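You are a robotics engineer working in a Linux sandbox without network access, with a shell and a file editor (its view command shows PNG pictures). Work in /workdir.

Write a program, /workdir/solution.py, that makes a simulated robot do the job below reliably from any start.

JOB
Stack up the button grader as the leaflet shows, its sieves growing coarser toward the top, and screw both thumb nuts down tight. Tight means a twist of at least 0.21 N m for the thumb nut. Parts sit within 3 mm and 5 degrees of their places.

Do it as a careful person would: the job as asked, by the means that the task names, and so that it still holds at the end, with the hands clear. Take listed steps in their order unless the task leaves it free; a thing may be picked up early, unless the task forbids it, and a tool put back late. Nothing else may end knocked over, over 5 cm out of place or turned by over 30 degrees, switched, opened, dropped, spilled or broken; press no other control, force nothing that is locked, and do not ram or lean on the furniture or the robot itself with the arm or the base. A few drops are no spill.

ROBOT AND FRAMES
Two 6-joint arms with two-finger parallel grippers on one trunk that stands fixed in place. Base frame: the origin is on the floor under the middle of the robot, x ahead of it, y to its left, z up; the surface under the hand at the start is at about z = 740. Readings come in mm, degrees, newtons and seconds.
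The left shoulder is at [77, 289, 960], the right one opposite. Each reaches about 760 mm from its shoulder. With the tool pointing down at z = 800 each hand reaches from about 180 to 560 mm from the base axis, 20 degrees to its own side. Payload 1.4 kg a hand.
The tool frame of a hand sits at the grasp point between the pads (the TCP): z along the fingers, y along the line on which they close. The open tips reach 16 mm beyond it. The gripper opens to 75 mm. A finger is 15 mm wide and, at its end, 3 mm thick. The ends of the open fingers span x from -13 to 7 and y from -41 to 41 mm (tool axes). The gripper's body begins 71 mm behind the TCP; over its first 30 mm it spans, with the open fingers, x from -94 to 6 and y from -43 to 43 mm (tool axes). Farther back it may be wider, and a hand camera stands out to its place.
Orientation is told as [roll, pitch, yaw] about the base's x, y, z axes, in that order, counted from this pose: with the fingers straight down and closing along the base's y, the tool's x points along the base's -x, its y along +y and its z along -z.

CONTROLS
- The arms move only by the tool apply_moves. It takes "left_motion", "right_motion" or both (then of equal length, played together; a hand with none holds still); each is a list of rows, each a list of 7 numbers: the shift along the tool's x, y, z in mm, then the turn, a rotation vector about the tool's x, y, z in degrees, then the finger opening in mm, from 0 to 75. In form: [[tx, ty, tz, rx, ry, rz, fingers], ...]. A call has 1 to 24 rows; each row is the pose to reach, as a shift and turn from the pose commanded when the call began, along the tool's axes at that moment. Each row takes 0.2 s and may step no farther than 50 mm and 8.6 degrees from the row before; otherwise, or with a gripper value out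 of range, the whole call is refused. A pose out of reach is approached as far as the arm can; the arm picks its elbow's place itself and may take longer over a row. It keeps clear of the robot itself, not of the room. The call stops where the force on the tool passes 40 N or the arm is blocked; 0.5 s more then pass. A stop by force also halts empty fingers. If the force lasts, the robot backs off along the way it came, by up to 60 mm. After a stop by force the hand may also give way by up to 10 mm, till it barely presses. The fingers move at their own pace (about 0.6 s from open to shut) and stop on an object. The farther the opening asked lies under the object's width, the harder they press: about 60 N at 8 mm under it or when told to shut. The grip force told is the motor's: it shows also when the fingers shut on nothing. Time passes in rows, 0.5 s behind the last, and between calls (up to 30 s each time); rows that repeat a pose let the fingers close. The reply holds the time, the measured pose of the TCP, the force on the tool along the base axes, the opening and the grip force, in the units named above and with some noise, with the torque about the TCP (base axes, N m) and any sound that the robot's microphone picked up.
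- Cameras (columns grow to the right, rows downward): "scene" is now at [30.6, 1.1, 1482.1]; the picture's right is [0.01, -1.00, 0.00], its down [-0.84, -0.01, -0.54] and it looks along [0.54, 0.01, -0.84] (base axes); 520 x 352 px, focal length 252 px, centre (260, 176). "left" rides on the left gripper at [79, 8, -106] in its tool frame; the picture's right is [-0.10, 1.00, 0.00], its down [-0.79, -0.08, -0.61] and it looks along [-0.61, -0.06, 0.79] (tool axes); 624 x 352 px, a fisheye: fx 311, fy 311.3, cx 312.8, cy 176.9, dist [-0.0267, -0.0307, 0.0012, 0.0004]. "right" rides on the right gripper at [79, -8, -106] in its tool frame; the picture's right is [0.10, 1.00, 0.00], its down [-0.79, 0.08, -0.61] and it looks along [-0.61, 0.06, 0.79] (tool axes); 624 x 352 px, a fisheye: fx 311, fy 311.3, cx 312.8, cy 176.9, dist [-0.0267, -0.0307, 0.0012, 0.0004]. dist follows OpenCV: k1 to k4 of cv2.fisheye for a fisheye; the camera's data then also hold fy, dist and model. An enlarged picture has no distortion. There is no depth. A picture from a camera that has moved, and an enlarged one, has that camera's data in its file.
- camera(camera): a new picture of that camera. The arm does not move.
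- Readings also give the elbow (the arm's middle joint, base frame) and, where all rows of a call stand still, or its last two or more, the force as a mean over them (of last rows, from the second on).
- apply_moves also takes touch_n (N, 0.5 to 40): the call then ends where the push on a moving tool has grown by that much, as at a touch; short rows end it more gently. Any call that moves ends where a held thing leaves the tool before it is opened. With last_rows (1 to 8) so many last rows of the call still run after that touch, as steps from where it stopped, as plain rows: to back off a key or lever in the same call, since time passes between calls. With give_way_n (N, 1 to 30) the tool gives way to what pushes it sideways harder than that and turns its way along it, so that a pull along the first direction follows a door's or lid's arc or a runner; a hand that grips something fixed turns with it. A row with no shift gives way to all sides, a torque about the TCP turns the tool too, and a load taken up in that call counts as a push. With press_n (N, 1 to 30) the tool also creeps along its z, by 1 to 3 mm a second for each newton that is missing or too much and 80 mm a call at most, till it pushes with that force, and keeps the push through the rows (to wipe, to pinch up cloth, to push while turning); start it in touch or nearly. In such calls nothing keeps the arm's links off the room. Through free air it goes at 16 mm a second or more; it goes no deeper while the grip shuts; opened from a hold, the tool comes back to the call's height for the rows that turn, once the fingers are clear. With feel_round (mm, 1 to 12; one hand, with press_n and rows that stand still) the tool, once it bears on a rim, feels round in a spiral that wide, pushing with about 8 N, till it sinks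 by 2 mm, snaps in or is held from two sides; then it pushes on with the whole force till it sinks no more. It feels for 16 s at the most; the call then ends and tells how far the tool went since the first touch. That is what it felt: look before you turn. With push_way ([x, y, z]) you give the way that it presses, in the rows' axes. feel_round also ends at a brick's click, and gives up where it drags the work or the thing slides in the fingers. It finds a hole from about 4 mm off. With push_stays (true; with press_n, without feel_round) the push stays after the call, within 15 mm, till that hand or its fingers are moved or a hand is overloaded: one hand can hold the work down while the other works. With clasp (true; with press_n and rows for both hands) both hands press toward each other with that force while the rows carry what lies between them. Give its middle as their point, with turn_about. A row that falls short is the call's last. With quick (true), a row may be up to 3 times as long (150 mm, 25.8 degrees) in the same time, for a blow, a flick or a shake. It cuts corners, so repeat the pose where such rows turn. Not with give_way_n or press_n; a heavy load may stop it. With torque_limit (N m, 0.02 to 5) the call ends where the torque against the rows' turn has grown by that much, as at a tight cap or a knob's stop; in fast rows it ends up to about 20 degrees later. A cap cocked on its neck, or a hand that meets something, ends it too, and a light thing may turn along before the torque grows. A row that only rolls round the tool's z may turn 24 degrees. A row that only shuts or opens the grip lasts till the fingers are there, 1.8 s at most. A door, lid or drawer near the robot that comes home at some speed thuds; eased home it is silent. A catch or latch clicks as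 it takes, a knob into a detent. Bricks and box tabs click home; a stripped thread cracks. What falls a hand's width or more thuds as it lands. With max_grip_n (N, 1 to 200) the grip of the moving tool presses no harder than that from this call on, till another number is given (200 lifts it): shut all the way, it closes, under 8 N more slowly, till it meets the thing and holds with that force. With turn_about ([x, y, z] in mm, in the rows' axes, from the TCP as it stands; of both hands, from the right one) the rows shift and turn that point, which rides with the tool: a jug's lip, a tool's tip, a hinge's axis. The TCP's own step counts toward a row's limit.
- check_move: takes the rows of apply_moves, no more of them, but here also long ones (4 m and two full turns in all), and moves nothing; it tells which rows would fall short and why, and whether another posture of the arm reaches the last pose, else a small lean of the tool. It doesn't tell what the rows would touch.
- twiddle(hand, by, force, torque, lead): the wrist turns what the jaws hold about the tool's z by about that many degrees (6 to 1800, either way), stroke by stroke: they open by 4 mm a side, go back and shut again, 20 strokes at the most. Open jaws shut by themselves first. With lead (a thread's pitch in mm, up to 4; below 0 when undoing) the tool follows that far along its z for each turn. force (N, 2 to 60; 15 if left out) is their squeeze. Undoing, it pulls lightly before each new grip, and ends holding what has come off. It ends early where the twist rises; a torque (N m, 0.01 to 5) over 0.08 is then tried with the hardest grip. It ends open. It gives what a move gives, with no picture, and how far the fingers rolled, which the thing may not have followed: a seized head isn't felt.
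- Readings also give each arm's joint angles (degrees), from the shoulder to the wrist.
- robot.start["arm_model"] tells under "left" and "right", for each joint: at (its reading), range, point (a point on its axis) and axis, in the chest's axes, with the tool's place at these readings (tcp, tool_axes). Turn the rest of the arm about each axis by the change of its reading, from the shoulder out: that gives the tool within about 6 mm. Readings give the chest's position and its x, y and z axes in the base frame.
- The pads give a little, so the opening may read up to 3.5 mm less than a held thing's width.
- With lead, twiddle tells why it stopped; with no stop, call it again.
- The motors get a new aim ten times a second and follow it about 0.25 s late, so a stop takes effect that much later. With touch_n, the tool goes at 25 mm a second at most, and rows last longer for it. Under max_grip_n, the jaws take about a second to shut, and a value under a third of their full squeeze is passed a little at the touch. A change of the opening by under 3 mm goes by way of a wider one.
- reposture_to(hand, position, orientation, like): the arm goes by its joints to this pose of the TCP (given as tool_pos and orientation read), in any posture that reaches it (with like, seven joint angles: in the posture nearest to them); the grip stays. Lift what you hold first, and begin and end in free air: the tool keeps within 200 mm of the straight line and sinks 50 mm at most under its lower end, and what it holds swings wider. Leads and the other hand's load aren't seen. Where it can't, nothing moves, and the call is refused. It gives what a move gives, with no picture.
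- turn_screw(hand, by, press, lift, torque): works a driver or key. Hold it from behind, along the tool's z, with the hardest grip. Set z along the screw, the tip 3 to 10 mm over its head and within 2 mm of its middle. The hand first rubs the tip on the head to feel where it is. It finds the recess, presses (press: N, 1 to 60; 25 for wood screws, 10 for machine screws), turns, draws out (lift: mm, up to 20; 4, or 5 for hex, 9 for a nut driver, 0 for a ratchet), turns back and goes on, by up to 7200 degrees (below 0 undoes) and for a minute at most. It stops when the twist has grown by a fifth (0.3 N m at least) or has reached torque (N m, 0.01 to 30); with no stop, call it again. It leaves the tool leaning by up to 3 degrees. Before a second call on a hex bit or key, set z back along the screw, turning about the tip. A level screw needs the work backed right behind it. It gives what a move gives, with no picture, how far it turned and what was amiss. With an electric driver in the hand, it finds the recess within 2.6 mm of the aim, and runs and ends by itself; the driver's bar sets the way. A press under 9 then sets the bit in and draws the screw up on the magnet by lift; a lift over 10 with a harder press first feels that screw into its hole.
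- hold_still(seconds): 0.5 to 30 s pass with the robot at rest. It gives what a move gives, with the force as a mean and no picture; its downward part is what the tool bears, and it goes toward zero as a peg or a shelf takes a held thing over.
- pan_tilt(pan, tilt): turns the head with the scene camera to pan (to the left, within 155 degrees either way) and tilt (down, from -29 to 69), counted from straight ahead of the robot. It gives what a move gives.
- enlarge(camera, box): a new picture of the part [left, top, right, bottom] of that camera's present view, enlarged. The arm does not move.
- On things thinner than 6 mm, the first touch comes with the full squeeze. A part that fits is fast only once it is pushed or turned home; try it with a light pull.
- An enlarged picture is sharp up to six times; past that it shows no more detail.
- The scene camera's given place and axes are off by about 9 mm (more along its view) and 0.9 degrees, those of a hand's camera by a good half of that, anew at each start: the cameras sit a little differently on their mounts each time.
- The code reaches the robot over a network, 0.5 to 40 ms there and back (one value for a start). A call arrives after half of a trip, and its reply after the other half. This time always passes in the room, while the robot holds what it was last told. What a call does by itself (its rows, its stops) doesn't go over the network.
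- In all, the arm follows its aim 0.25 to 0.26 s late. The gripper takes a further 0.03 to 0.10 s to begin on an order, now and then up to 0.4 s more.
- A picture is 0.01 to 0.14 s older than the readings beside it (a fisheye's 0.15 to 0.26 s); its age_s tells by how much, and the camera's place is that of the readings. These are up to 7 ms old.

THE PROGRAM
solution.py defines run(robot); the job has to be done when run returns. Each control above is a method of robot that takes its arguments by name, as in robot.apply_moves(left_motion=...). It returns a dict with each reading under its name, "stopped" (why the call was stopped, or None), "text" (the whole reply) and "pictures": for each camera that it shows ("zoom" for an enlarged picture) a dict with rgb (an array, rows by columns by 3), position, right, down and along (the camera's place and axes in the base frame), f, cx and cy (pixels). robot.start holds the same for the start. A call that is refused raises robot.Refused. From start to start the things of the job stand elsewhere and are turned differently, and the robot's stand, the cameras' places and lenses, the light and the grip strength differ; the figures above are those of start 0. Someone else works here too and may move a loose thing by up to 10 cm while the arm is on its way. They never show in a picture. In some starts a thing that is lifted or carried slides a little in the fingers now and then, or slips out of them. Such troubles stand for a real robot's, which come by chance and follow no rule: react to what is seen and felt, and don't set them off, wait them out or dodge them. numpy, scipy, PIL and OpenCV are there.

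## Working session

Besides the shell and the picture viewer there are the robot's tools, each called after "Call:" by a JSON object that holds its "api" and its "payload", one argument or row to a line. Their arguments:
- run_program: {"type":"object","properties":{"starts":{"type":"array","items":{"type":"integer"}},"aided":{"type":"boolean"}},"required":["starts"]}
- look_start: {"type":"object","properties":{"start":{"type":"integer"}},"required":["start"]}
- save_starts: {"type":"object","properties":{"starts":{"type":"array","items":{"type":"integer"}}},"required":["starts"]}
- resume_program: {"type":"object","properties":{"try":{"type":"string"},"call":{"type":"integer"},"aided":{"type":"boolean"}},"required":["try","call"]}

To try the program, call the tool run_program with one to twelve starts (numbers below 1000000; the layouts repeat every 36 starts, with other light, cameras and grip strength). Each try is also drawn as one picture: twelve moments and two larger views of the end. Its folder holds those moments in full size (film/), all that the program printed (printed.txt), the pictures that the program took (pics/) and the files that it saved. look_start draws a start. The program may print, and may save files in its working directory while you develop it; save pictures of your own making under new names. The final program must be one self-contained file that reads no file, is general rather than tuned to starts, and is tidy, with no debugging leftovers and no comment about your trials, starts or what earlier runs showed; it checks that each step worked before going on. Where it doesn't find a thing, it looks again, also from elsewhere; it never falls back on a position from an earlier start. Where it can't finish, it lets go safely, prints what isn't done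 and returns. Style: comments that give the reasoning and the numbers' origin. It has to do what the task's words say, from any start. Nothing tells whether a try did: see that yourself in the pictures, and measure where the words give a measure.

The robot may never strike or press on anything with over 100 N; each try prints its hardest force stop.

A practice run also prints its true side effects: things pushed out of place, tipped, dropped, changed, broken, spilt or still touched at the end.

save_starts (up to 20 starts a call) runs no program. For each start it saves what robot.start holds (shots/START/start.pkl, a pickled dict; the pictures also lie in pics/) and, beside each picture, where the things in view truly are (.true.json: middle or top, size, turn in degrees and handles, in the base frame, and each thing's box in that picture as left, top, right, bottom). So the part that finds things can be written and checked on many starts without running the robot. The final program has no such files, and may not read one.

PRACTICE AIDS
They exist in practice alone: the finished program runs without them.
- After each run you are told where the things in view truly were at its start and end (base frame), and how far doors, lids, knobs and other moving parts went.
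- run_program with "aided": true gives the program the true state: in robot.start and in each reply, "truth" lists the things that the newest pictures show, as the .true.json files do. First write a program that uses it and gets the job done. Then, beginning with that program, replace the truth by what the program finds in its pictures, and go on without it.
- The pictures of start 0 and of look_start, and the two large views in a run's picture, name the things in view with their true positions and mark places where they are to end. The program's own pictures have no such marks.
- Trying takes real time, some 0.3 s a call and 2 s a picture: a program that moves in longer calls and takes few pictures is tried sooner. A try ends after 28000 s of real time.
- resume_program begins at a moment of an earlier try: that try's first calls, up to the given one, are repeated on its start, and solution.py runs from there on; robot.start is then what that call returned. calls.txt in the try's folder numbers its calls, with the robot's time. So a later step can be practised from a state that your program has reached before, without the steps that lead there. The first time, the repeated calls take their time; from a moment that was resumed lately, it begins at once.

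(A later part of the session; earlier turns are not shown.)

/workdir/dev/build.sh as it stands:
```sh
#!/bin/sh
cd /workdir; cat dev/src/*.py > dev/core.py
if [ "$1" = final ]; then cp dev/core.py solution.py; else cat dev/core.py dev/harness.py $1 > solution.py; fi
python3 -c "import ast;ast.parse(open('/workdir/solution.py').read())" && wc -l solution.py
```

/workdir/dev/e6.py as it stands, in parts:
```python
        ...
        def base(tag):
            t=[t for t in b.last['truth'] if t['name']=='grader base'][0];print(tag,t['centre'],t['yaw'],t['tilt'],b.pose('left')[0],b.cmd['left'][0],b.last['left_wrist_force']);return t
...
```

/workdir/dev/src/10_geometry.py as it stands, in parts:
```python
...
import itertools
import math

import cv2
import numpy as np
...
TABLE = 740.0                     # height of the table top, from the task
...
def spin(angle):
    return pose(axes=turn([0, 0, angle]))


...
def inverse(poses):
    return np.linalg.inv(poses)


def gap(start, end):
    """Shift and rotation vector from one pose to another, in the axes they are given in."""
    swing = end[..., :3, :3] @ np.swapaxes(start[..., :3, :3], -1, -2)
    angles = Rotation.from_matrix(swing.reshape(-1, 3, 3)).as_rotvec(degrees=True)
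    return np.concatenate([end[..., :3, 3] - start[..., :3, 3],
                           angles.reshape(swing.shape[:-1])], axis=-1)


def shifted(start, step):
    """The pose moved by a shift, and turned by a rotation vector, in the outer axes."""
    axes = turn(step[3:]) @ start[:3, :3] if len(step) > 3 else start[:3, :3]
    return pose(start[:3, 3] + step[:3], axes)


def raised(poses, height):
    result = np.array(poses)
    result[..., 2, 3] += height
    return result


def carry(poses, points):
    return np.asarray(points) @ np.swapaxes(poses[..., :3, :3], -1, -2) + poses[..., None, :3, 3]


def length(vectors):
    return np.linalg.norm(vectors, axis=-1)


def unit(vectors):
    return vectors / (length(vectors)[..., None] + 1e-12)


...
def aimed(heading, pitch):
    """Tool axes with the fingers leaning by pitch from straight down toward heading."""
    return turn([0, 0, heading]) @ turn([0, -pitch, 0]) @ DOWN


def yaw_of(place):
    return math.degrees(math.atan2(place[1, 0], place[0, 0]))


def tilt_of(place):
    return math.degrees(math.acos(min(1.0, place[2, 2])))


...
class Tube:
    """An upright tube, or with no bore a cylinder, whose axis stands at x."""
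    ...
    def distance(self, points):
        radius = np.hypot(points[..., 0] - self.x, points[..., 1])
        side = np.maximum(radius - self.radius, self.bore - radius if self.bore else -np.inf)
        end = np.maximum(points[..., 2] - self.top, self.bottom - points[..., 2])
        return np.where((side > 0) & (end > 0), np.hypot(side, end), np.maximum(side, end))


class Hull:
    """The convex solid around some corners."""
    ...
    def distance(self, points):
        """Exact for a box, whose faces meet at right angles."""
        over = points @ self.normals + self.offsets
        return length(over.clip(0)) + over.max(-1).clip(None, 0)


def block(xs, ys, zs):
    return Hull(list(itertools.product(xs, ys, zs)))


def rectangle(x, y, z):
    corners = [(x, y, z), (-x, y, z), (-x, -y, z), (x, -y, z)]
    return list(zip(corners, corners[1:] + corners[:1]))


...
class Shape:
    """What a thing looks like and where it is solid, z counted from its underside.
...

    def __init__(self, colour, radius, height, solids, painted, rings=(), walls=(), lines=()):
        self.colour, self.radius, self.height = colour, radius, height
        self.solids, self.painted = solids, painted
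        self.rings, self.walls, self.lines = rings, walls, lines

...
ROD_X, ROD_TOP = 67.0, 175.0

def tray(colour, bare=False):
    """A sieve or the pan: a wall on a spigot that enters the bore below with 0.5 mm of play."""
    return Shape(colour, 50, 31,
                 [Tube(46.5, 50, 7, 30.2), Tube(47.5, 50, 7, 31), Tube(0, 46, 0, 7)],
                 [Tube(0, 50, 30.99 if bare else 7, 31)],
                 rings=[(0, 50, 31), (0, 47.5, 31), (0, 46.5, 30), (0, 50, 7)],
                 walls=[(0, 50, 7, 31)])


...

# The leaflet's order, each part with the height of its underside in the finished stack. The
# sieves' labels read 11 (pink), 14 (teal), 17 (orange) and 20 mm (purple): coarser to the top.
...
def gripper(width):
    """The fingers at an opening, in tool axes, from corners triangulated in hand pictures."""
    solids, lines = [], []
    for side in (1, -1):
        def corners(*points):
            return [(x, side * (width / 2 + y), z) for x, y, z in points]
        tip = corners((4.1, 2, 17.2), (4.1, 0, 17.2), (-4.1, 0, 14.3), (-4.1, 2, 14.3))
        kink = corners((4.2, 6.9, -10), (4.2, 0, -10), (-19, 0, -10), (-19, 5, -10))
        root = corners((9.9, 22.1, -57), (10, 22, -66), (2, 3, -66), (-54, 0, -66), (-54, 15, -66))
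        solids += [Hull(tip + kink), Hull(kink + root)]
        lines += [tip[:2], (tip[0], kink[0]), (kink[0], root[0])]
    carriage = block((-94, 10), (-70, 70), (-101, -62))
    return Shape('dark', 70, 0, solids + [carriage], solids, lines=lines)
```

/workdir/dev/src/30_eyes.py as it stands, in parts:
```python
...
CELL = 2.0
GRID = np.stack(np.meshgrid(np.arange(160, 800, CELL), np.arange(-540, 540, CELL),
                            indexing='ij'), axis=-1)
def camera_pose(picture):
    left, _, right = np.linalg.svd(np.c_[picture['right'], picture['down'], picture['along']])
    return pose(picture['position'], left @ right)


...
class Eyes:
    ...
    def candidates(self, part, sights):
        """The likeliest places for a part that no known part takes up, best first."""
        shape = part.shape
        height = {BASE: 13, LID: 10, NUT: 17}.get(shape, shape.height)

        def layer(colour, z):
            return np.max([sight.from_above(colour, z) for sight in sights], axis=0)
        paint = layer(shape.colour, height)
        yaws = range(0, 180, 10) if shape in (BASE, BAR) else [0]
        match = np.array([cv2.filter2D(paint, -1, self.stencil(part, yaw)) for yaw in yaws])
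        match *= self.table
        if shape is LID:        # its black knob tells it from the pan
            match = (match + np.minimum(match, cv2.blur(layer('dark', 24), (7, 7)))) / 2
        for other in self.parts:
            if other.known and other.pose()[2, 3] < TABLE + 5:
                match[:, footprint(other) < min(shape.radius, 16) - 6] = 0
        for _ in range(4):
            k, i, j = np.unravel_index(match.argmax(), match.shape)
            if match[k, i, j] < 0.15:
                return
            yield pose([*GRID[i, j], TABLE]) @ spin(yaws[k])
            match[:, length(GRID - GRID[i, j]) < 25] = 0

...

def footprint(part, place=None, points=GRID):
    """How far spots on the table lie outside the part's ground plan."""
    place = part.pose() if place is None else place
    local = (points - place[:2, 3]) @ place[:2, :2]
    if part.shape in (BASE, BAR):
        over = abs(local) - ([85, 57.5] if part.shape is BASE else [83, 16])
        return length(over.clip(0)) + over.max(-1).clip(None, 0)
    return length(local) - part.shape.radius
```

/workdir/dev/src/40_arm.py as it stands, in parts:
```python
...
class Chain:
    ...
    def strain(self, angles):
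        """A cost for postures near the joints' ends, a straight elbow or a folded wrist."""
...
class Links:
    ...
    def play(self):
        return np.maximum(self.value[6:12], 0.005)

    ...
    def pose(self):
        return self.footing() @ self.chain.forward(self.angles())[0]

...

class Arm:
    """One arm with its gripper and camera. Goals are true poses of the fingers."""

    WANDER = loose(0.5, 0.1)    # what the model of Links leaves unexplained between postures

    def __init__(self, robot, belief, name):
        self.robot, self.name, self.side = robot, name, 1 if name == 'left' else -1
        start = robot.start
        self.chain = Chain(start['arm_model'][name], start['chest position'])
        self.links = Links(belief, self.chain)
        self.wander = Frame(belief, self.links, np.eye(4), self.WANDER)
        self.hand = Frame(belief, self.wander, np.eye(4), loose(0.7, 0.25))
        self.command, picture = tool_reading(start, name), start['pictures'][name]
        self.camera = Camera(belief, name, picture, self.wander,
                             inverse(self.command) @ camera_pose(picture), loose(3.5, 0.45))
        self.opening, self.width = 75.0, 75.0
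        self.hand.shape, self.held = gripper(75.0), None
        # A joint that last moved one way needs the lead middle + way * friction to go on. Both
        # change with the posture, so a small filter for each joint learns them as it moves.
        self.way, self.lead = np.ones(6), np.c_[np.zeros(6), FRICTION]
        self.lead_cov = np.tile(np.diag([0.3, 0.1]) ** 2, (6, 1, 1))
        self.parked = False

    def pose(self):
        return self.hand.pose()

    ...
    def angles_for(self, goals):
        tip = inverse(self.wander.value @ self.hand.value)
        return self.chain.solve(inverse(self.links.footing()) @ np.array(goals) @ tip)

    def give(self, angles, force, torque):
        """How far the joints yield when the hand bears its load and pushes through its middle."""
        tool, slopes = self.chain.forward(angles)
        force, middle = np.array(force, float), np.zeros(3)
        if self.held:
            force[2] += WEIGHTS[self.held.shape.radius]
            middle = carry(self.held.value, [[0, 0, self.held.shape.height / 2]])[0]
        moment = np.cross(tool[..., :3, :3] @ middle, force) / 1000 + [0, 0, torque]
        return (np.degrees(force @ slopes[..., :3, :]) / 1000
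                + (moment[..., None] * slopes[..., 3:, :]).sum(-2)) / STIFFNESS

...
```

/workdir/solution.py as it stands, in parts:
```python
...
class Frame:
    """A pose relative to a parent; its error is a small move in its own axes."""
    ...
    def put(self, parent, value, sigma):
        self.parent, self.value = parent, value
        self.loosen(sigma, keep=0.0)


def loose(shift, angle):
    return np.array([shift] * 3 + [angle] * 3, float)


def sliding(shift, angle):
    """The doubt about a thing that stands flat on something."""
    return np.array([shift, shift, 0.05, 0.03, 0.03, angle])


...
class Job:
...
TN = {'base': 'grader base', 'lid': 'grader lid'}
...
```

```bash
cd /workdir/dev; export OMP_NUM_THREADS=1 OPENBLAS_NUM_THREADS=1; python3 - <<'EOF'
s=open('src/10_geometry.py').read()
a=s.index("        tip = corners(");b=s.index("    carriage = block")
s=s[:a]+'''        edge = corners((5.9, 0, 15.9), (5.9, 2.7, 15.9), (5.9, 7.6, -11.5), (6, 16.1, -31.6),
                       (6.8, 24.5, -53.6))
        tip = corners((-2.3, 0, 13), (-2.3, 2.5, 13))
        waist = corners((5.9, 0, -11.5), (-18, 0, -11.5), (-18, 5, -11.5)) + edge[2:3]
        root = corners((7, 25, -66), (4, 3, -66), (-53, 0, -66), (-53, 15, -66))
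        solids += [Hull(edge[:2] + tip + waist), Hull(edge[3:] + waist + root)]
        lines += zip(edge, edge[1:])
'''+s[b:]
s=s.replace('''    def __init__(self, colour, radius, height, solids, painted, rings=(), walls=(), lines=()):
        self.colour, self.radius, self.height = colour, radius, height
''','''    def __init__(self, colour, radius, height, solids, painted, rings=(), walls=(), lines=(),
                 handling=None):
        self.colour, self.radius, self.height, self.handling = colour, radius, height, handling
''')
s=s.replace("import math\n","import math\nfrom collections import namedtuple\n")
a=s.index("def tray(colour");b=s.index("# The leaflet's order")
s=s[:a]+'''# How a part is taken: beside its axis by `aside`, with the spot of the pads that lies `depth`
# beyond the TCP at `height`; it is `width` thick there and the fingers come down `play` wider.
# It weighs `weight`, and meets its seat (a bore's rim or a rod's tip) `entry` above its place.
Handling = namedtuple('Handling', 'aside height depth width play squeeze weight entry')


def tray(colour, bare=False):
    """A sieve or the pan: a wall on a spigot that enters the bore below with 0.5 mm of play."""
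    return Shape(colour, 50, 31,
                 [Tube(46.5, 50, 7, 30.2), Tube(47.5, 50, 7, 31), Tube(0, 46, 0, 7)],
                 [Tube(0, 50, 30.99 if bare else 7, 31)],
                 rings=[(0, 50, 31), (0, 47.5, 31), (0, 46.5, 30), (0, 50, 7)],
                 walls=[(0, 50, 7, 31)], handling=Handling(48, 22, 8, 3.5, 14, 40, 0.6, 7))


PLATE = block((-84.9, 84.9), (-57.4, 57.4), (2.8, 12.8))
RODS = [Tube(0, 4, 0, ROD_TOP, x) for x in (ROD_X, -ROD_X)]
BASE = Shape('green', 102, ROD_TOP, [PLATE, Tube(46.75, 51.8, 12.8, 20.6), *RODS], [PLATE],
             rings=[(0, 51.8, 20.6), (0, 46.75, 20.6), (ROD_X, 3.3, ROD_TOP),
                    (-ROD_X, 3.3, ROD_TOP)],
             walls=[(x, 3.95, 14, 172) for x in (ROD_X, -ROD_X)],
             lines=rectangle(84.9, 57.4, 12.8) + rectangle(84.9, 57.4, 2.8))
LID = Shape('white', 50, 35, [Tube(0, 50, 7, 10), Tube(0, 46, 0, 7), Tube(0, 8, 0, 34)],
            [Tube(0, 50, 7, 10)], rings=[(0, 50, 10), (0, 50, 7)], walls=[(0, 8, 10, 33)],
            handling=Handling(0, 25, 7, 16, 20, 40, 0.6, 7))
BAR = Shape('grey', 85, 12, [block((-83, 83), (-16, 16), (0, 12))],
            [block((-83, 83), (-16, 16), (11.9, 12))],
            rings=[(0, 10, 12), (ROD_X, 5.4, 12), (-ROD_X, 5.4, 12)], lines=rectangle(83, 16, 12),
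            handling=Handling(0, 7.5, 12, 32, 14, 50, 1.2, 31))
COLLAR = Shape('dark', 11, 10, [Tube(4.5, 11, 1, 9), Tube(5.3, 11, 0, 10)],
               [Tube(0, 11, 0.2, 9.8)],
               rings=[(0, 11, 9.8), (0, 11, 0.2), (0, 5.3, 10)], walls=[(0, 11, 0, 10)],
               handling=Handling(0, 7, 12, 22, 14, 25, 0.05, 19))
NUT_BODY = [Tube(0, 15.6, 9.5, 19.7), Tube(0, 9.7, 0, 9.5)]
NUT = Shape('brass', 16, 21, NUT_BODY, NUT_BODY,
            rings=[(0, 15.6, 19.7), (0, 15.6, 9.5), (0, 9.7, 0)],
            walls=[(0, 15.6, 9.5, 19.7), (0, 9.7, 0, 9.5)],
            handling=Handling(0, 14.5, 8, 31, 14, 30, 0.4, 9))

'''+s[b:]
open('src/10_geometry.py','w').write(s)
s=open('src/40_arm.py').read()
s=s.replace("loose(3.5, 0.45))","[3.5, 3.5, 6.5, 0.4, 0.4, 0.4])").replace("""                             inverse(self.command) @ camera_pose(picture), [3.5""","""                             inverse(self.command) @ camera_pose(picture),
                             [3.5""").replace("WEIGHTS[self.held.shape.radius]","self.held.shape.handling.weight")
open('src/40_arm.py','w').write(s)
s=open('src/30_eyes.py').read()
s=s.replace("        match *= self.table\n","        match *= cv2.dilate(np.uint8(self.table), np.ones((21, 21)))    # may overhang the edge\n")
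open('src/30_eyes.py','w').write(s)
EOF
cat > src/45_room.py <<'EOF'


# ---------------------------------------------------------------------------------- planning

HEADINGS = np.arange(-120, 121, 8.0)
PITCHES = (0, 10, 20, 28, 35, 41, 46, 50)   # beyond 50 degrees the hand camera meets the table
FOREIGN_HEIGHT = 75     # allowed for whatever lies beside the work; clothes stand 65 mm high
TIPS = 12               # so many balls of hand_balls are fingertips


def hand_balls(opening, camera_side):
    """Balls (x, y, z, radius) that fill the hand, from the task's figures and from pictures."""
    def pair(x, y, z, radius):
        return [(x, side * (opening / 2 + y), z, radius) for side in (1, -1)]
    fingers = [(3.5, 1.5, 13, 3), (-3, 1.5, 11, 3), (2, 3, -2, 4), (-8, 3, -2, 4),
               (1, 5, -16, 5.5), (-14, 4, -16, 5.5), (-2, 9, -33, 9), (-22, 7, -33, 9),
               (-5, 13, -55, 13), (-28, 10, -55, 13), (-45, 8, -60, 10)]
    plate = [(x, y, -86, 17) for x in (-78, -55, -32, -9) for y in (-27, 0, 27)]
    wrist = [(-44, 0, -125, 36), (-44, 0, -168, 50), (-44, 0, -230, 45)]
    camera = [(86, 8 * camera_side, -115, 22), (50, 4 * camera_side, -125, 14), (15, 0, -130, 14)]
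    return np.array([ball for finger in fingers for ball in pair(*finger)] + plate + wrist + camera)


def load_balls(part):
    """Balls along the outside of a held part, in tool axes."""
    shape = part.shape
    if shape is BAR:
        centres, radius = [(x, y, 6) for x in np.linspace(-77, 77, 13) for y in (-10, 10)], 7
    elif shape.radius > 20:
        centres, radius = [(45 * math.cos(a), 45 * math.sin(a), z)
                           for a in np.radians(range(0, 360, 15)) for z in (6, 25)], 6
    else:
        centres, radius = [(0, 0, shape.height / 2)], shape.radius
    return np.c_[carry(part.value, centres), [radius] * len(centres)]


def hold_pose(handling, pitch, side=1):
    """The tool's pose in a part's axes. The middle of the pads lies at x = 1.5."""
    axes = aimed(0, pitch)
    return pose([0, side * handling.aside, handling.height] - axes @ [1.5, 0, handling.depth], axes)


def faced(place, headings):
    """A level part's pose at that place, for each heading."""
    return np.array([pose(place[:3, 3]) @ spin(heading) for heading in headings])


def headings_for(part, place):
    """Round parts may face any way; the bar must lie along its place, either way round."""
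    if part.shape is not BAR:
        return HEADINGS
    return (yaw_of(place) + np.array([180.0, 0])) % 360 - 180


class Room:
    """Knows what is in a hand's way, and chooses grips and routes that keep clear of it."""

    def __init__(self, parts):
        self.parts = parts
        self.foreign = np.full(GRID.shape[:2], 999.0)
        self.floor = np.ones(GRID.shape[:2], bool)

    def map(self, eyes):
        """All that is neither wood nor a part is foreign, save the drop in front of the table."""
        ours = np.any([footprint(part, spread=True) < 12 for part in self.parts if part.known], 0)
        other = cv2.morphologyEx(np.uint8(~eyes.clear & ~ours), cv2.MORPH_OPEN, np.ones((9, 9)))
        wood = cv2.morphologyEx(np.uint8(eyes.table & (eyes.clear | ours)), cv2.MORPH_OPEN,
                                np.ones((15, 15)))
        front = np.median(wood.argmax(0)[wood.any(0)]).astype(int)
        self.floor = eyes.table & (other == 0)
        self.floor[:front], other[:front + 10] = False, 0
        self.foreign = CELL * cv2.distanceTransform(1 - other, cv2.DIST_L2, 5)

    def gaps(self, tools, balls, skip=(), table=True):
        """For each pose and ball, the room left to the table and the parts."""
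        centres = carry(tools, balls[:, :3])
        gaps = centres[..., 2] - TABLE if table else np.full(centres.shape[:-1], 999.0)
        for part in self.parts:
            if part.known and part not in skip and not isinstance(part.parent, Gripper):
                local = carry(inverse(part.pose()), centres)
                near = ((length(local[..., :2]) < part.shape.radius + balls[:, 3] + 30)
                        & (local[..., 2] < part.shape.height + balls[:, 3] + 30))
                for solid in part.shape.solids:
                    gaps[near] = np.minimum(gaps[near], solid.distance(local[near]))
        return gaps - balls[:, 3]

    def foreign_gaps(self, tools, balls):
        centres = carry(tools, balls[:, :3])
        cell = ((centres[..., :2] - GRID[0, 0]) / CELL).clip(0, np.subtract(GRID.shape[:2], 1))
        beside = self.foreign[cell[..., 0].astype(int), cell[..., 1].astype(int)]
        return np.maximum(beside, centres[..., 2] - TABLE - FOREIGN_HEIGHT) - balls[:, 3]

    def costs(self, arm, tools, opening, touched, rise):
        """How awkward each pose is to reach from `rise` above; infinite if it cannot be done.

        The fingertips are meant to come close to the table and to the `touched` parts.
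        """
        costs = arm.chain.strain(arm.angles_for(tools))
        fine = np.isfinite(costs)
        if fine.any():
            tools, balls = tools[fine], hand_balls(opening, arm.side)
            top = arm.chain.strain(arm.angles_for(raised(tools, rise)))
            column = np.array([raised(tools, lift) for lift in np.arange(0, rise + 1, 12.0)])
            tips = self.gaps(column, balls[:TIPS], touched, table=False).min((0, 2))
            body = self.gaps(column, balls[TIPS:]).min((0, 2))
            risk = (2 * np.exp(-tips.clip(0) / 3) + 4 * np.exp(-body.clip(0) / 6)
                    + 1.5 * (self.foreign_gaps(tools, balls[TIPS:]).min(1) < 5))
            costs[fine] += np.where((tips > 0.5) & (body > 2), risk + top / 3, np.inf)
        return costs

    def rise_over(self, place):
        """How far a hand has to come straight down to a place: near the rods, past them."""
        near = length(place[:2, 3] - self.parts[0].pose()[:2, 3]) < 150
        return max(60.0, TABLE + ROD_TOP + 20 - place[2, 3]) if near else 60.0

    def end_costs(self, arm, part, hold, place):
        """The headings at which a part may be taken at, or let go at, a place, and their costs."""
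        headings, handling = headings_for(part, place), part.shape.handling
        touched = [part] + [other for other in self.parts
                            if other.parent is self.parts[0] and place[2, 3] > TABLE + 5]
        return headings, self.costs(arm, faced(place, headings) @ hold,
                                    handling.width + handling.play, touched, self.rise_over(place))

    def best_grip(self, arms, part, place):
        """The cheapest (cost, arm, hold, heading at the pick) that can bring a part to a place."""
        best, handling = (np.inf, None, None, None), part.shape.handling
        for arm, pitch, side in itertools.product(arms, PITCHES, (1, -1)[:1 + (handling.aside > 0)]):
            hold, cost = hold_pose(handling, pitch, side), (pitch / 45) ** 2
            if cost < best[0]:
                cost += self.end_costs(arm, part, hold, place)[1].min()
            if cost < best[0]:
                headings, costs = self.end_costs(arm, part, hold, part.pose())
                if cost + costs.min() < best[0]:
                    best = cost + costs.min(), arm, hold, headings[costs.argmin()]
        return best

    def route(self, arm, goal, margin=14.0):
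        """Poses on the straight way to a goal, each lifted just enough to keep the margin.

        Low, because a part that slips out then has less far to fall.
        """
        start, balls = arm.pose(), hand_balls(max(arm.opening, arm.width), arm.side)
        if arm.held:
            balls = np.r_[balls, load_balls(arm.held)]
        step = gap(start, goal)
        count = int(max(length(step[:3]) / 15, length(step[3:]) / 3)) + 2
        path = np.array([shifted(start, step * share) for share in np.linspace(0, 1, count)])
        lifts = np.arange(0, 250, 8.0)
        column = np.array([raised(path, lift) for lift in lifts])
        tight = np.minimum(self.gaps(column, balls), self.foreign_gaps(column, balls)).min(2) < margin
        need = (tight * (lifts[:, None] + 8)).max(0)
        # Rise early, by 30 mm a step, and never dip between two humps.
        apart = abs(np.arange(count)[:, None] - np.arange(count))
        need = (need - 30 * (apart - 1).clip(0)).max(1)
        need = np.minimum(np.maximum.accumulate(need), np.maximum.accumulate(need[::-1])[::-1])
        return raised(path, need)
EOF
python3 - <<'EOF'
s=open('src/40_arm.py').read()
s=s.replace('''class Arm:
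''','''class Gripper(Frame):
    """The fingers. As a parent, it holds a part."""

    shape = gripper(75.0)


class Arm:
''').replace("self.hand = Frame(belief","self.hand = Gripper(belief").replace("""        self.opening, self.width = 75.0, 75.0
        self.hand.shape, self.held = gripper(75.0), None
""","""        self.opening, self.width, self.held = 75.0, 75.0, None
""")
open('src/40_arm.py','w').write(s)
s=open('src/30_eyes.py').read()
s=s.replace('''def footprint(part, place=None, points=GRID):
    """How far spots on the table lie outside the part's ground plan."""
    place = part.pose() if place is None else place
''','''def footprint(part, place=None, points=GRID, spread=False):
    """How far spots on the table lie outside a part's ground plan.

    With spread the plan takes in what the part hides from the scene camera, some 0.6 of its
    height behind it.
    """
    place = part.pose() if place is None else place
    if spread:
        behind = 0.6 * min(part.shape.height, 35) * unit(place[:2, 3])
        return np.minimum(footprint(part, place, points), footprint(part, place, points - behind))
''')
open('src/30_eyes.py','w').write(s)
EOF
./build.sh; cat > lays.py <<'EOF'
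import sys,pickle,numpy as np,time
sys.path.insert(0,'/workdir')
import solution as S
LAY=pickle.load(open('/workdir/dev/layouts.pkl','rb'))
def job(n):
    class R: start=pickle.load(open(f'/workdir/shots/{n}/start.pkl','rb'))
    j=S.Job(R());used=[]
    for p in j.parts:
        t=[t for t in LAY[n] if t['name']==S.TN.get(p.name,p.name) and t not in used]
        if t: t=t[0];used.append(t);p.put(None,S.pose([*t['centre'][:2],740])@S.spin(t['yaw']),S.sliding(.5,.7));p.known=True
    j.room=S.Room(j.parts)
    return j
def stroke(j,x):
    best=(0,)
    for arm in j.arms:
        for pitch in (0,10,20,28,35,41,46,50,56,62):
            pl=j.base.pose()@S.pose([x,0,166]);c=j.room.costs(arm,S.faced(pl,S.HEADINGS)@S.hold_pose(S.NUT.handling,pitch),40,j.parts,24)<3
            run=max(map(len,''.join('x' if k else ' ' for k in c).split() or ['']))
            if run*8-8>best[0]+16: best=(run*8-8,arm.name[0],pitch)
    return best
def feas(n,dx=0):
    j=job(n);j.base.value[0,3]-=dx;out=[]
    for k,p in enumerate(j.stack):
        x=0 if k<7 else 67*(1,-1)[k%2];seat=S.pose([x,0,p.level])
        if p.known:
            c,arm,hold,h=j.room.best_grip(j.arms,p,j.base.pose()@seat)
            out.append(f"{arm.name[0]}{S.tilt_of(hold@S.pose(axes=S.DOWN)):02.0f}:{c:<4.1f}" if arm else '  XX    ')
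        else: out.append('   -    ')
        p.put(j.base,seat,np.zeros(6));p.known=True
    b=j.base.pose();return f"{n:2} ({b[0,3]:.0f},{b[1,3]:4.0f},{S.yaw_of(b)%180:3.0f}) "+' '.join(out)+f" {stroke(j,67)} {stroke(j,-67)}"
if __name__=='__main__':
    import multiprocessing as mp
    with mp.Pool(2) as P:
        for o in P.imap(feas,range(20)): print(o)
EOF
time python3 lays.py
```

```text
1275 solution.py
 0 (540, -43, 88) r28:1.0  l41:1.1  r28:0.6  r28:0.7  r35:0.8  r41:1.0  r46:3.7  l35:0.7  r28:0.6  l35:0.8  r28:0.5  (128, 'r', 41) (112, 'l', 46)
 1 (532, -98,140) r28:1.0  l50:2.2  r28:0.6  r28:0.5  r28:0.5  r35:0.7  l46:2.1  r35:1.0  r20:0.6  r35:0.7  r28:0.5  (136, 'r', 35) (112, 'r', 41)
 2 (510,  24, 76) r35:1.0  l35:1.0  r35:0.8  l28:0.6  r35:0.8  l28:0.5  r41:1.5  l28:0.6  r28:0.5  l28:0.5  r28:0.5  (128, 'r', 35) (144, 'l', 50)
 3 (571,  11,164) l41:1.4  l41:1.3  r41:1.2  r41:1.1  r41:1.1  l41:0.9  l41:2.5  l28:0.5    XX     l28:0.6    XX     (56, 'r', 56) (128, 'l', 41)
 4 (575,   3, 76) l41:1.3  l41:1.2  r41:1.1  r41:1.1  r41:1.1  l41:1.0  r50:6.1  r35:0.8  l41:1.0  r35:0.7  l41:1.2  (112, 'l', 56) (112, 'r', 46)
 5 (477, 118, 83) l28:1.0  l28:0.9  l28:0.6  l20:0.5  r41:1.1  l20:0.3    XX     l20:0.4  l20:0.4  l20:0.3  l28:0.4  (144, 'l', 35) (160, 'l', 20)
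 6 (551, 104, 86) l35:1.1  l35:1.1  l28:0.8  l28:0.6  r46:1.7  l28:0.5    XX     l41:1.3  l35:0.7  l28:0.5    XX     (112, 'r', 62) (136, 'l', 46)
 7 (529, -51,156) r28:1.0  l41:1.3  r28:0.6  r28:0.5  r28:0.5  r35:0.8  l41:1.3  r28:0.5  r35:1.2  r28:0.4  r41:1.1  (80, 'r', 41) (144, 'r', 46)
 8 (526, 106,163) l20:0.7  l28:0.6  l35:0.9  l20:0.5  r46:1.5  l28:0.4  l28:0.6  l28:0.5  l41:1.8  l20:0.3  l41:1.6  (80, 'l', 41) (144, 'l', 10)
 9 (637,  93,  1) l46:1.7  l46:1.6  l46:1.6  l46:1.9    XX     l46:1.2  l46:3.0    XX     l35:0.7    XX     l35:0.7  (128, 'l', 62) (32, 'l', 62)
10 (529,  77, 94) l28:0.9  l28:0.8  l28:0.6  l20:0.7  r41:1.2  l28:0.5  l41:1.7  l35:0.7  l20:0.5  r41:0.9  l28:0.5  (128, 'l', 28) (112, 'r', 50)
11 (561, -66,105) r35:1.5  l46:1.5  r35:0.9  r28:0.8  r28:0.8  r35:0.7    XX     r35:0.9  r35:1.2  l41:0.9  r35:0.7  (120, 'r', 46) (112, 'l', 50)
12 (515, -25, 90) l35:1.0  l35:0.9  r28:0.6  r28:0.5  r28:0.5  l35:0.8  r41:2.7  r46:1.8  r28:0.5  l28:0.6  r28:0.6  (144, 'r', 46) (120, 'l', 35)
13 (636,   7, 57) l50:2.2  l50:2.0  l50:2.0  r50:2.2  r50:2.1  l50:1.9    XX     r41:1.0    XX     r41:1.3    XX     (56, 'l', 56) (112, 'r', 62)
14 (559, 108,175) l28:0.8  l28:0.7  l28:0.6  l28:0.7  l41:1.4  l28:0.6  l28:0.7  l20:0.4  l41:1.1  l20:0.5  l46:1.6  (48, 'l', 41) (128, 'l', 20)
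15 (589,  57, 54) l41:1.3  l41:1.2  l41:1.2  l35:1.0  r50:1.9  l41:0.9  r50:4.9  r41:1.0  l41:1.1  r41:0.9  l46:1.3  (96, 'l', 56) (104, 'l', 50)
16 (532, 110,  3) l28:0.7  l28:0.6  l28:0.6  l20:0.5  r46:1.5  l28:0.5  l28:0.8    XX     l28:0.5  l41:0.9  l35:0.8  (144, 'l', 20) (88, 'l', 41)
17 (522,  18,  8) l35:0.9  l35:0.9  r35:0.8  l28:0.6  r35:0.8  l35:0.7  r35:1.2  r28:0.6  l41:1.1  l28:0.5  l41:1.3  (56, 'l', 41) (128, 'l', 28)
18 (530, -22, 86) l35:1.0  l35:0.9  r28:0.7  r28:0.6  r28:0.6  l35:0.9  r46:3.4  l35:0.8  r28:0.5  l35:0.7  r28:0.5  (136, 'r', 46) (136, 'l', 56)
19 (554,  73, 98) l35:1.0  l35:0.9  l35:1.1  l28:0.7  r46:1.5  l35:0.7  l46:3.3  l28:0.5  l41:1.0    XX       XX     (96, 'r', 50) (136, 'l', 41)
real	0m53.955s
user	1m44.247s
sys	0m0.143s
```

```bash
cd /workdir; ls; ls dev dev/src; wc -l dev/src/*.py dev/*.py; cat dev/build.sh; cat dev/src/10_geometry.py
```

```text
__pycache__
dev
dist.py
pics
runs
shots
solution.py
start0
dev:
bed.py
build.sh
cal1.pkl
cal1.py
cal2.py
cal3.py
col0.py
col1.py
core.py
e1.py
e2.py
e3.py
e4.py
e5.py
e6.py
e7.py
e8.py
fing1.py
fing2.pkl
fing2.py
fit0.py
fit1.py
fits.py
geo.py
geo2.py
geo3.py
harness.py
kin0.py
lay.py
layouts.pkl
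lays.py
lib0.py
mont.py
plot_t.py
replay.py
shapes1.py
src
stiff.py
t_eye.py
tones.pkl
x_rec.py

dev/src:
10_geometry.py
20_belief.py
30_eyes.py
40_arm.py
45_room.py
50_tmp.py
   277 dev/src/10_geometry.py
    76 dev/src/20_belief.py
   376 dev/src/30_eyes.py
   287 dev/src/40_arm.py
   156 dev/src/45_room.py
    43 dev/src/50_tmp.py
    32 dev/bed.py
    40 dev/cal1.py
    55 dev/cal2.py
    58 dev/cal3.py
    24 dev/col0.py
    27 dev/col1.py
  1215 dev/core.py
    27 dev/e1.py
    44 dev/e2.py
    28 dev/e3.py
    16 dev/e4.py
    29 dev/e5.py
    21 dev/e6.py
    27 dev/e7.py
    19 dev/e8.py
    20 dev/fing1.py
    39 dev/fing2.py
   102 dev/fit0.py
   125 dev/fit1.py
     4 dev/fits.py
    39 dev/geo.py
    20 dev/geo2.py
    10 dev/geo3.py
    60 dev/harness.py
    18 dev/kin0.py
    29 dev/lay.py
    34 dev/lays.py
   113 dev/lib0.py
    14 dev/mont.py
    15 dev/plot_t.py
    18 dev/replay.py
    25 dev/shapes1.py
    20 dev/stiff.py
    23 dev/t_eye.py
    19 dev/x_rec.py
  3624 total
#!/bin/sh
cd /workdir; cat dev/src/*.py > dev/core.py
if [ "$1" = final ]; then cp dev/core.py solution.py; else cat dev/core.py dev/harness.py $1 > solution.py; fi
python3 -c "import ast;ast.parse(open('/workdir/solution.py').read())" && wc -l solution.py
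"""Stack up the button grader as its leaflet shows and screw both thumb nuts down tight.

The parts fit within about a millimetre, while the arms' readings are off by ten times that
and their joints are soft and sticky. So the program rests on three things:

* one Kalman filter over the places of all parts and the errors of arms and cameras, fed by
  fitting the parts' outlines to the pictures (Belief, Eyes);
* a servo that leads each joint's command by that joint's friction (Arm);
* a planner that picks hand, grip and way for each part from a clearance model (Room).

Lengths are in mm, angles in degrees, forces in N. Poses are 4 x 4 matrices.
"""
import itertools
import math
from collections import namedtuple

import cv2
import numpy as np
from scipy.linalg import block_diag
from scipy.spatial import ConvexHull
from scipy.spatial.transform import Rotation

TABLE = 740.0                     # height of the table top, from the task
DOWN = np.diag([-1.0, 1.0, -1.0])  # the tool's axes at roll = pitch = yaw = 0, from the task


class Trouble(Exception):
    """A step did not work; the text says what was seen or felt."""


# ---------------------------------------------------------------------------------- geometry

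def pose(place=(0, 0, 0), axes=np.eye(3)):
    result = np.eye(4)
    result[:3, :3], result[:3, 3] = axes, place
    return result


def turn(vector):
    return cv2.Rodrigues(np.radians(np.asarray(vector, float)))[0]


def spin(angle):
    return pose(axes=turn([0, 0, angle]))


def nudge(step):
    """The pose for a shift and a rotation vector, six numbers in all."""
    return pose(step[:3], turn(step[3:]))


def inverse(poses):
    return np.linalg.inv(poses)


def gap(start, end):
    """Shift and rotation vector from one pose to another, in the axes they are given in."""
    swing = end[..., :3, :3] @ np.swapaxes(start[..., :3, :3], -1, -2)
    angles = Rotation.from_matrix(swing.reshape(-1, 3, 3)).as_rotvec(degrees=True)
    return np.concatenate([end[..., :3, 3] - start[..., :3, 3],
                           angles.reshape(swing.shape[:-1])], axis=-1)


def shifted(start, step):
    """The pose moved by a shift, and turned by a rotation vector, in the outer axes."""
    axes = turn(step[3:]) @ start[:3, :3] if len(step) > 3 else start[:3, :3]
    return pose(start[:3, 3] + step[:3], axes)


def raised(poses, height):
    result = np.array(poses)
    result[..., 2, 3] += height
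    return result


def carry(poses, points):
    return np.asarray(points) @ np.swapaxes(poses[..., :3, :3], -1, -2) + poses[..., None, :3, 3]


def length(vectors):
    return np.linalg.norm(vectors, axis=-1)


def unit(vectors):
    return vectors / (length(vectors)[..., None] + 1e-12)


def skew(vector):
    return np.cross(np.eye(3), vector)


def transfer(offset):
    """How a small move of a frame shows in a frame fixed to it, each in its own axes."""
    back = offset[:3, :3].T
    return np.block([[back, -np.radians(back @ skew(offset[:3, 3]))], [np.zeros((3, 3)), back]])


def aimed(heading, pitch):
    """Tool axes with the fingers leaning by pitch from straight down toward heading."""
    return turn([0, 0, heading]) @ turn([0, -pitch, 0]) @ DOWN


def yaw_of(place):
    return math.degrees(math.atan2(place[1, 0], place[0, 0]))


def tilt_of(place):
    return math.degrees(math.acos(min(1.0, place[2, 2])))


def levelled(place):
    """The same place and yaw, but standing upright on the table."""
    return pose([place[0, 3], place[1, 3], TABLE]) @ spin(yaw_of(place))


class Tube:
    """An upright tube, or with no bore a cylinder, whose axis stands at x."""

    def __init__(self, bore, radius, bottom, top, x=0.0):
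        self.bore, self.radius, self.bottom, self.top, self.x = bore, radius, bottom, top, x

    def pierced(self, points, rays, first, last, skin):
        """Which of the rays pass more than skin deep through it between first and last."""
        rise = np.where(abs(rays[:, 2]) < 1e-9, 1e-9, rays[:, 2])
        low = (self.bottom + skin - points[:, 2]) / rise
        high = (self.top - skin - points[:, 2]) / rise
        enter = np.maximum(np.minimum(low, high), first)
        leave = np.minimum(np.maximum(low, high), last)
        flat, along = points[:, :2] - [self.x, 0], rays[:, :2]
        nearest = np.clip(-(flat * along).sum(1) / ((along ** 2).sum(1) + 1e-12), enter, leave)
        near, *ends = (length(flat + t[:, None] * along) for t in (nearest, enter, leave))
        return ((enter <= leave) & (near < self.radius - skin)
                & (np.maximum(*ends) > self.bore + skin))

    def distance(self, points):
        radius = np.hypot(points[..., 0] - self.x, points[..., 1])
        side = np.maximum(radius - self.radius, self.bore - radius if self.bore else -np.inf)
        end = np.maximum(points[..., 2] - self.top, self.bottom - points[..., 2])
        return np.where((side > 0) & (end > 0), np.hypot(side, end), np.maximum(side, end))


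class Hull:
    """The convex solid around some corners."""

    def __init__(self, corners):
        planes = np.unique(ConvexHull(corners).equations.round(6), axis=0)
        self.normals, self.offsets = planes[:, :3].T, planes[:, 3]

    def pierced(self, points, rays, first, last, skin):
        slope = rays @ self.normals
        slope[abs(slope) < 1e-9] = 1e-9
        crossing = -(points @ self.normals + self.offsets + skin) / slope
        return (np.where(slope < 0, crossing, first).max(1).clip(first)
                <= np.where(slope > 0, crossing, last).min(1).clip(None, last))

    def distance(self, points):
        """Exact for a box, whose faces meet at right angles."""
        over = points @ self.normals + self.offsets
        return length(over.clip(0)) + over.max(-1).clip(None, 0)


def block(xs, ys, zs):
    return Hull(list(itertools.product(xs, ys, zs)))


def rectangle(x, y, z):
    corners = [(x, y, z), (-x, y, z), (-x, -y, z), (x, -y, z)]
    return list(zip(corners, corners[1:] + corners[:1]))


def pierced(solids, points, rays, first, last, skin):
    return np.any([solid.pierced(points, rays, first, last, skin) for solid in solids], axis=0)


class Shape:
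    """What a thing looks like and where it is solid, z counted from its underside.

    Its edges are rings (x, radius, z), the two flanks of upright walls (x, radius, bottom, top)
    and straight lines. Only the solids in `painted` show its colour: bare metal flanks mirror
    the table.
    """

    def __init__(self, colour, radius, height, solids, painted, rings=(), walls=(), lines=(),
                 handling=None):
        self.colour, self.radius, self.height, self.handling = colour, radius, height, handling
        self.solids, self.painted = solids, painted
        self.rings, self.walls, self.lines = rings, walls, lines

    def edges(self, eye, spacing):
        """Points along the edges as seen from eye, and the edges' directions there."""
        points, ways, lines = [], [], list(self.lines)
        for x, radius, z in self.rings:
            a = np.linspace(0, 2 * np.pi, int(2 * np.pi * radius / spacing) + 3, endpoint=False)
            points.append(np.c_[x + radius * np.cos(a), radius * np.sin(a), z + 0 * a])
            ways.append(np.c_[-np.sin(a), np.cos(a), 0 * a])
        for x, radius, bottom, top in self.walls:
            toward = math.atan2(eye[1], eye[0] - x)
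            spread = math.acos(min(1.0, radius / math.hypot(eye[0] - x, eye[1])))
            for a in (toward - spread, toward + spread):
                foot = x + radius * math.cos(a), radius * math.sin(a)
                lines.append(((*foot, bottom), (*foot, top)))
        for start, end in np.array(lines, float):
            count = int(length(end - start) / spacing) + 1
            points.append(start + (np.arange(count)[:, None] + 0.5) / count * (end - start))
            ways.append(np.tile(unit(end - start), (count, 1)))
        return np.vstack(points), np.vstack(ways)


# --------------------------------------------------------------------------------- the parts
# All sizes were measured by fitting these outlines to close pictures of the parts.

ROD_X, ROD_TOP = 67.0, 175.0


# How a part is taken: beside its axis by `aside`, with the spot of the pads that lies `depth`
# beyond the TCP at `height`; it is `width` thick there and the fingers come down `play` wider.
# It weighs `weight`, and meets its seat (a bore's rim or a rod's tip) `entry` above its place.
Handling = namedtuple('Handling', 'aside height depth width play squeeze weight entry')


def tray(colour, bare=False):
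    """A sieve or the pan: a wall on a spigot that enters the bore below with 0.5 mm of play."""
    return Shape(colour, 50, 31,
                 [Tube(46.5, 50, 7, 30.2), Tube(47.5, 50, 7, 31), Tube(0, 46, 0, 7)],
                 [Tube(0, 50, 30.99 if bare else 7, 31)],
                 rings=[(0, 50, 31), (0, 47.5, 31), (0, 46.5, 30), (0, 50, 7)],
                 walls=[(0, 50, 7, 31)], handling=Handling(48, 22, 8, 3.5, 14, 40, 0.6, 7))


PLATE = block((-84.9, 84.9), (-57.4, 57.4), (2.8, 12.8))
RODS = [Tube(0, 4, 0, ROD_TOP, x) for x in (ROD_X, -ROD_X)]
BASE = Shape('green', 102, ROD_TOP, [PLATE, Tube(46.75, 51.8, 12.8, 20.6), *RODS], [PLATE],
             rings=[(0, 51.8, 20.6), (0, 46.75, 20.6), (ROD_X, 3.3, ROD_TOP),
                    (-ROD_X, 3.3, ROD_TOP)],
             walls=[(x, 3.95, 14, 172) for x in (ROD_X, -ROD_X)],
             lines=rectangle(84.9, 57.4, 12.8) + rectangle(84.9, 57.4, 2.8))
LID = Shape('white', 50, 35, [Tube(0, 50, 7, 10), Tube(0, 46, 0, 7), Tube(0, 8, 0, 34)],
            [Tube(0, 50, 7, 10)], rings=[(0, 50, 10), (0, 50, 7)], walls=[(0, 8, 10, 33)],
            handling=Handling(0, 25, 7, 16, 20, 40, 0.6, 7))
BAR = Shape('grey', 85, 12, [block((-83, 83), (-16, 16), (0, 12))],
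            [block((-83, 83), (-16, 16), (11.9, 12))],
            rings=[(0, 10, 12), (ROD_X, 5.4, 12), (-ROD_X, 5.4, 12)], lines=rectangle(83, 16, 12),
            handling=Handling(0, 7.5, 12, 32, 14, 50, 1.2, 31))
COLLAR = Shape('dark', 11, 10, [Tube(4.5, 11, 1, 9), Tube(5.3, 11, 0, 10)],
               [Tube(0, 11, 0.2, 9.8)],
               rings=[(0, 11, 9.8), (0, 11, 0.2), (0, 5.3, 10)], walls=[(0, 11, 0, 10)],
               handling=Handling(0, 7, 12, 22, 14, 25, 0.05, 19))
NUT_BODY = [Tube(0, 15.6, 9.5, 19.7), Tube(0, 9.7, 0, 9.5)]
NUT = Shape('brass', 16, 21, NUT_BODY, NUT_BODY,
            rings=[(0, 15.6, 19.7), (0, 15.6, 9.5), (0, 9.7, 0)],
            walls=[(0, 15.6, 9.5, 19.7), (0, 9.7, 0, 9.5)],
            handling=Handling(0, 14.5, 8, 31, 14, 30, 0.4, 9))

# The leaflet's order, each part with the height of its underside in the finished stack. The
# sieves' labels read 11 (pink), 14 (teal), 17 (orange) and 20 mm (purple): coarser to the top.
STACK = [('catch pan', tray('grey', bare=True), 14), ('pink sieve', tray('pink'), 38),
         ('teal sieve', tray('teal'), 62), ('orange sieve', tray('orange'), 86),
         ('purple sieve', tray('purple'), 110), ('lid', LID, 134), ('clamp bar', BAR, 144),
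         ('collar', COLLAR, 156), ('collar', COLLAR, 156),
         ('thumb nut', NUT, 166), ('thumb nut', NUT, 166)]


def gripper(width):
    """The fingers at an opening, in tool axes, from corners triangulated in hand pictures."""
    solids, lines = [], []
    for side in (1, -1):
        def corners(*points):
            return [(x, side * (width / 2 + y), z) for x, y, z in points]
        edge = corners((5.9, 0, 15.9), (5.9, 2.7, 15.9), (5.9, 7.6, -11.5), (6, 16.1, -31.6),
                       (6.8, 24.5, -53.6))
        tip = corners((-2.3, 0, 13), (-2.3, 2.5, 13))
        waist = corners((5.9, 0, -11.5), (-18, 0, -11.5), (-18, 5, -11.5)) + edge[2:3]
        root = corners((7, 25, -66), (4, 3, -66), (-53, 0, -66), (-53, 15, -66))
        solids += [Hull(edge[:2] + tip + waist), Hull(edge[3:] + waist + root)]
        lines += zip(edge, edge[1:])
    carriage = block((-94, 10), (-70, 70), (-101, -62))
    return Shape('dark', 70, 0, solids + [carriage], solids, lines=lines)
```

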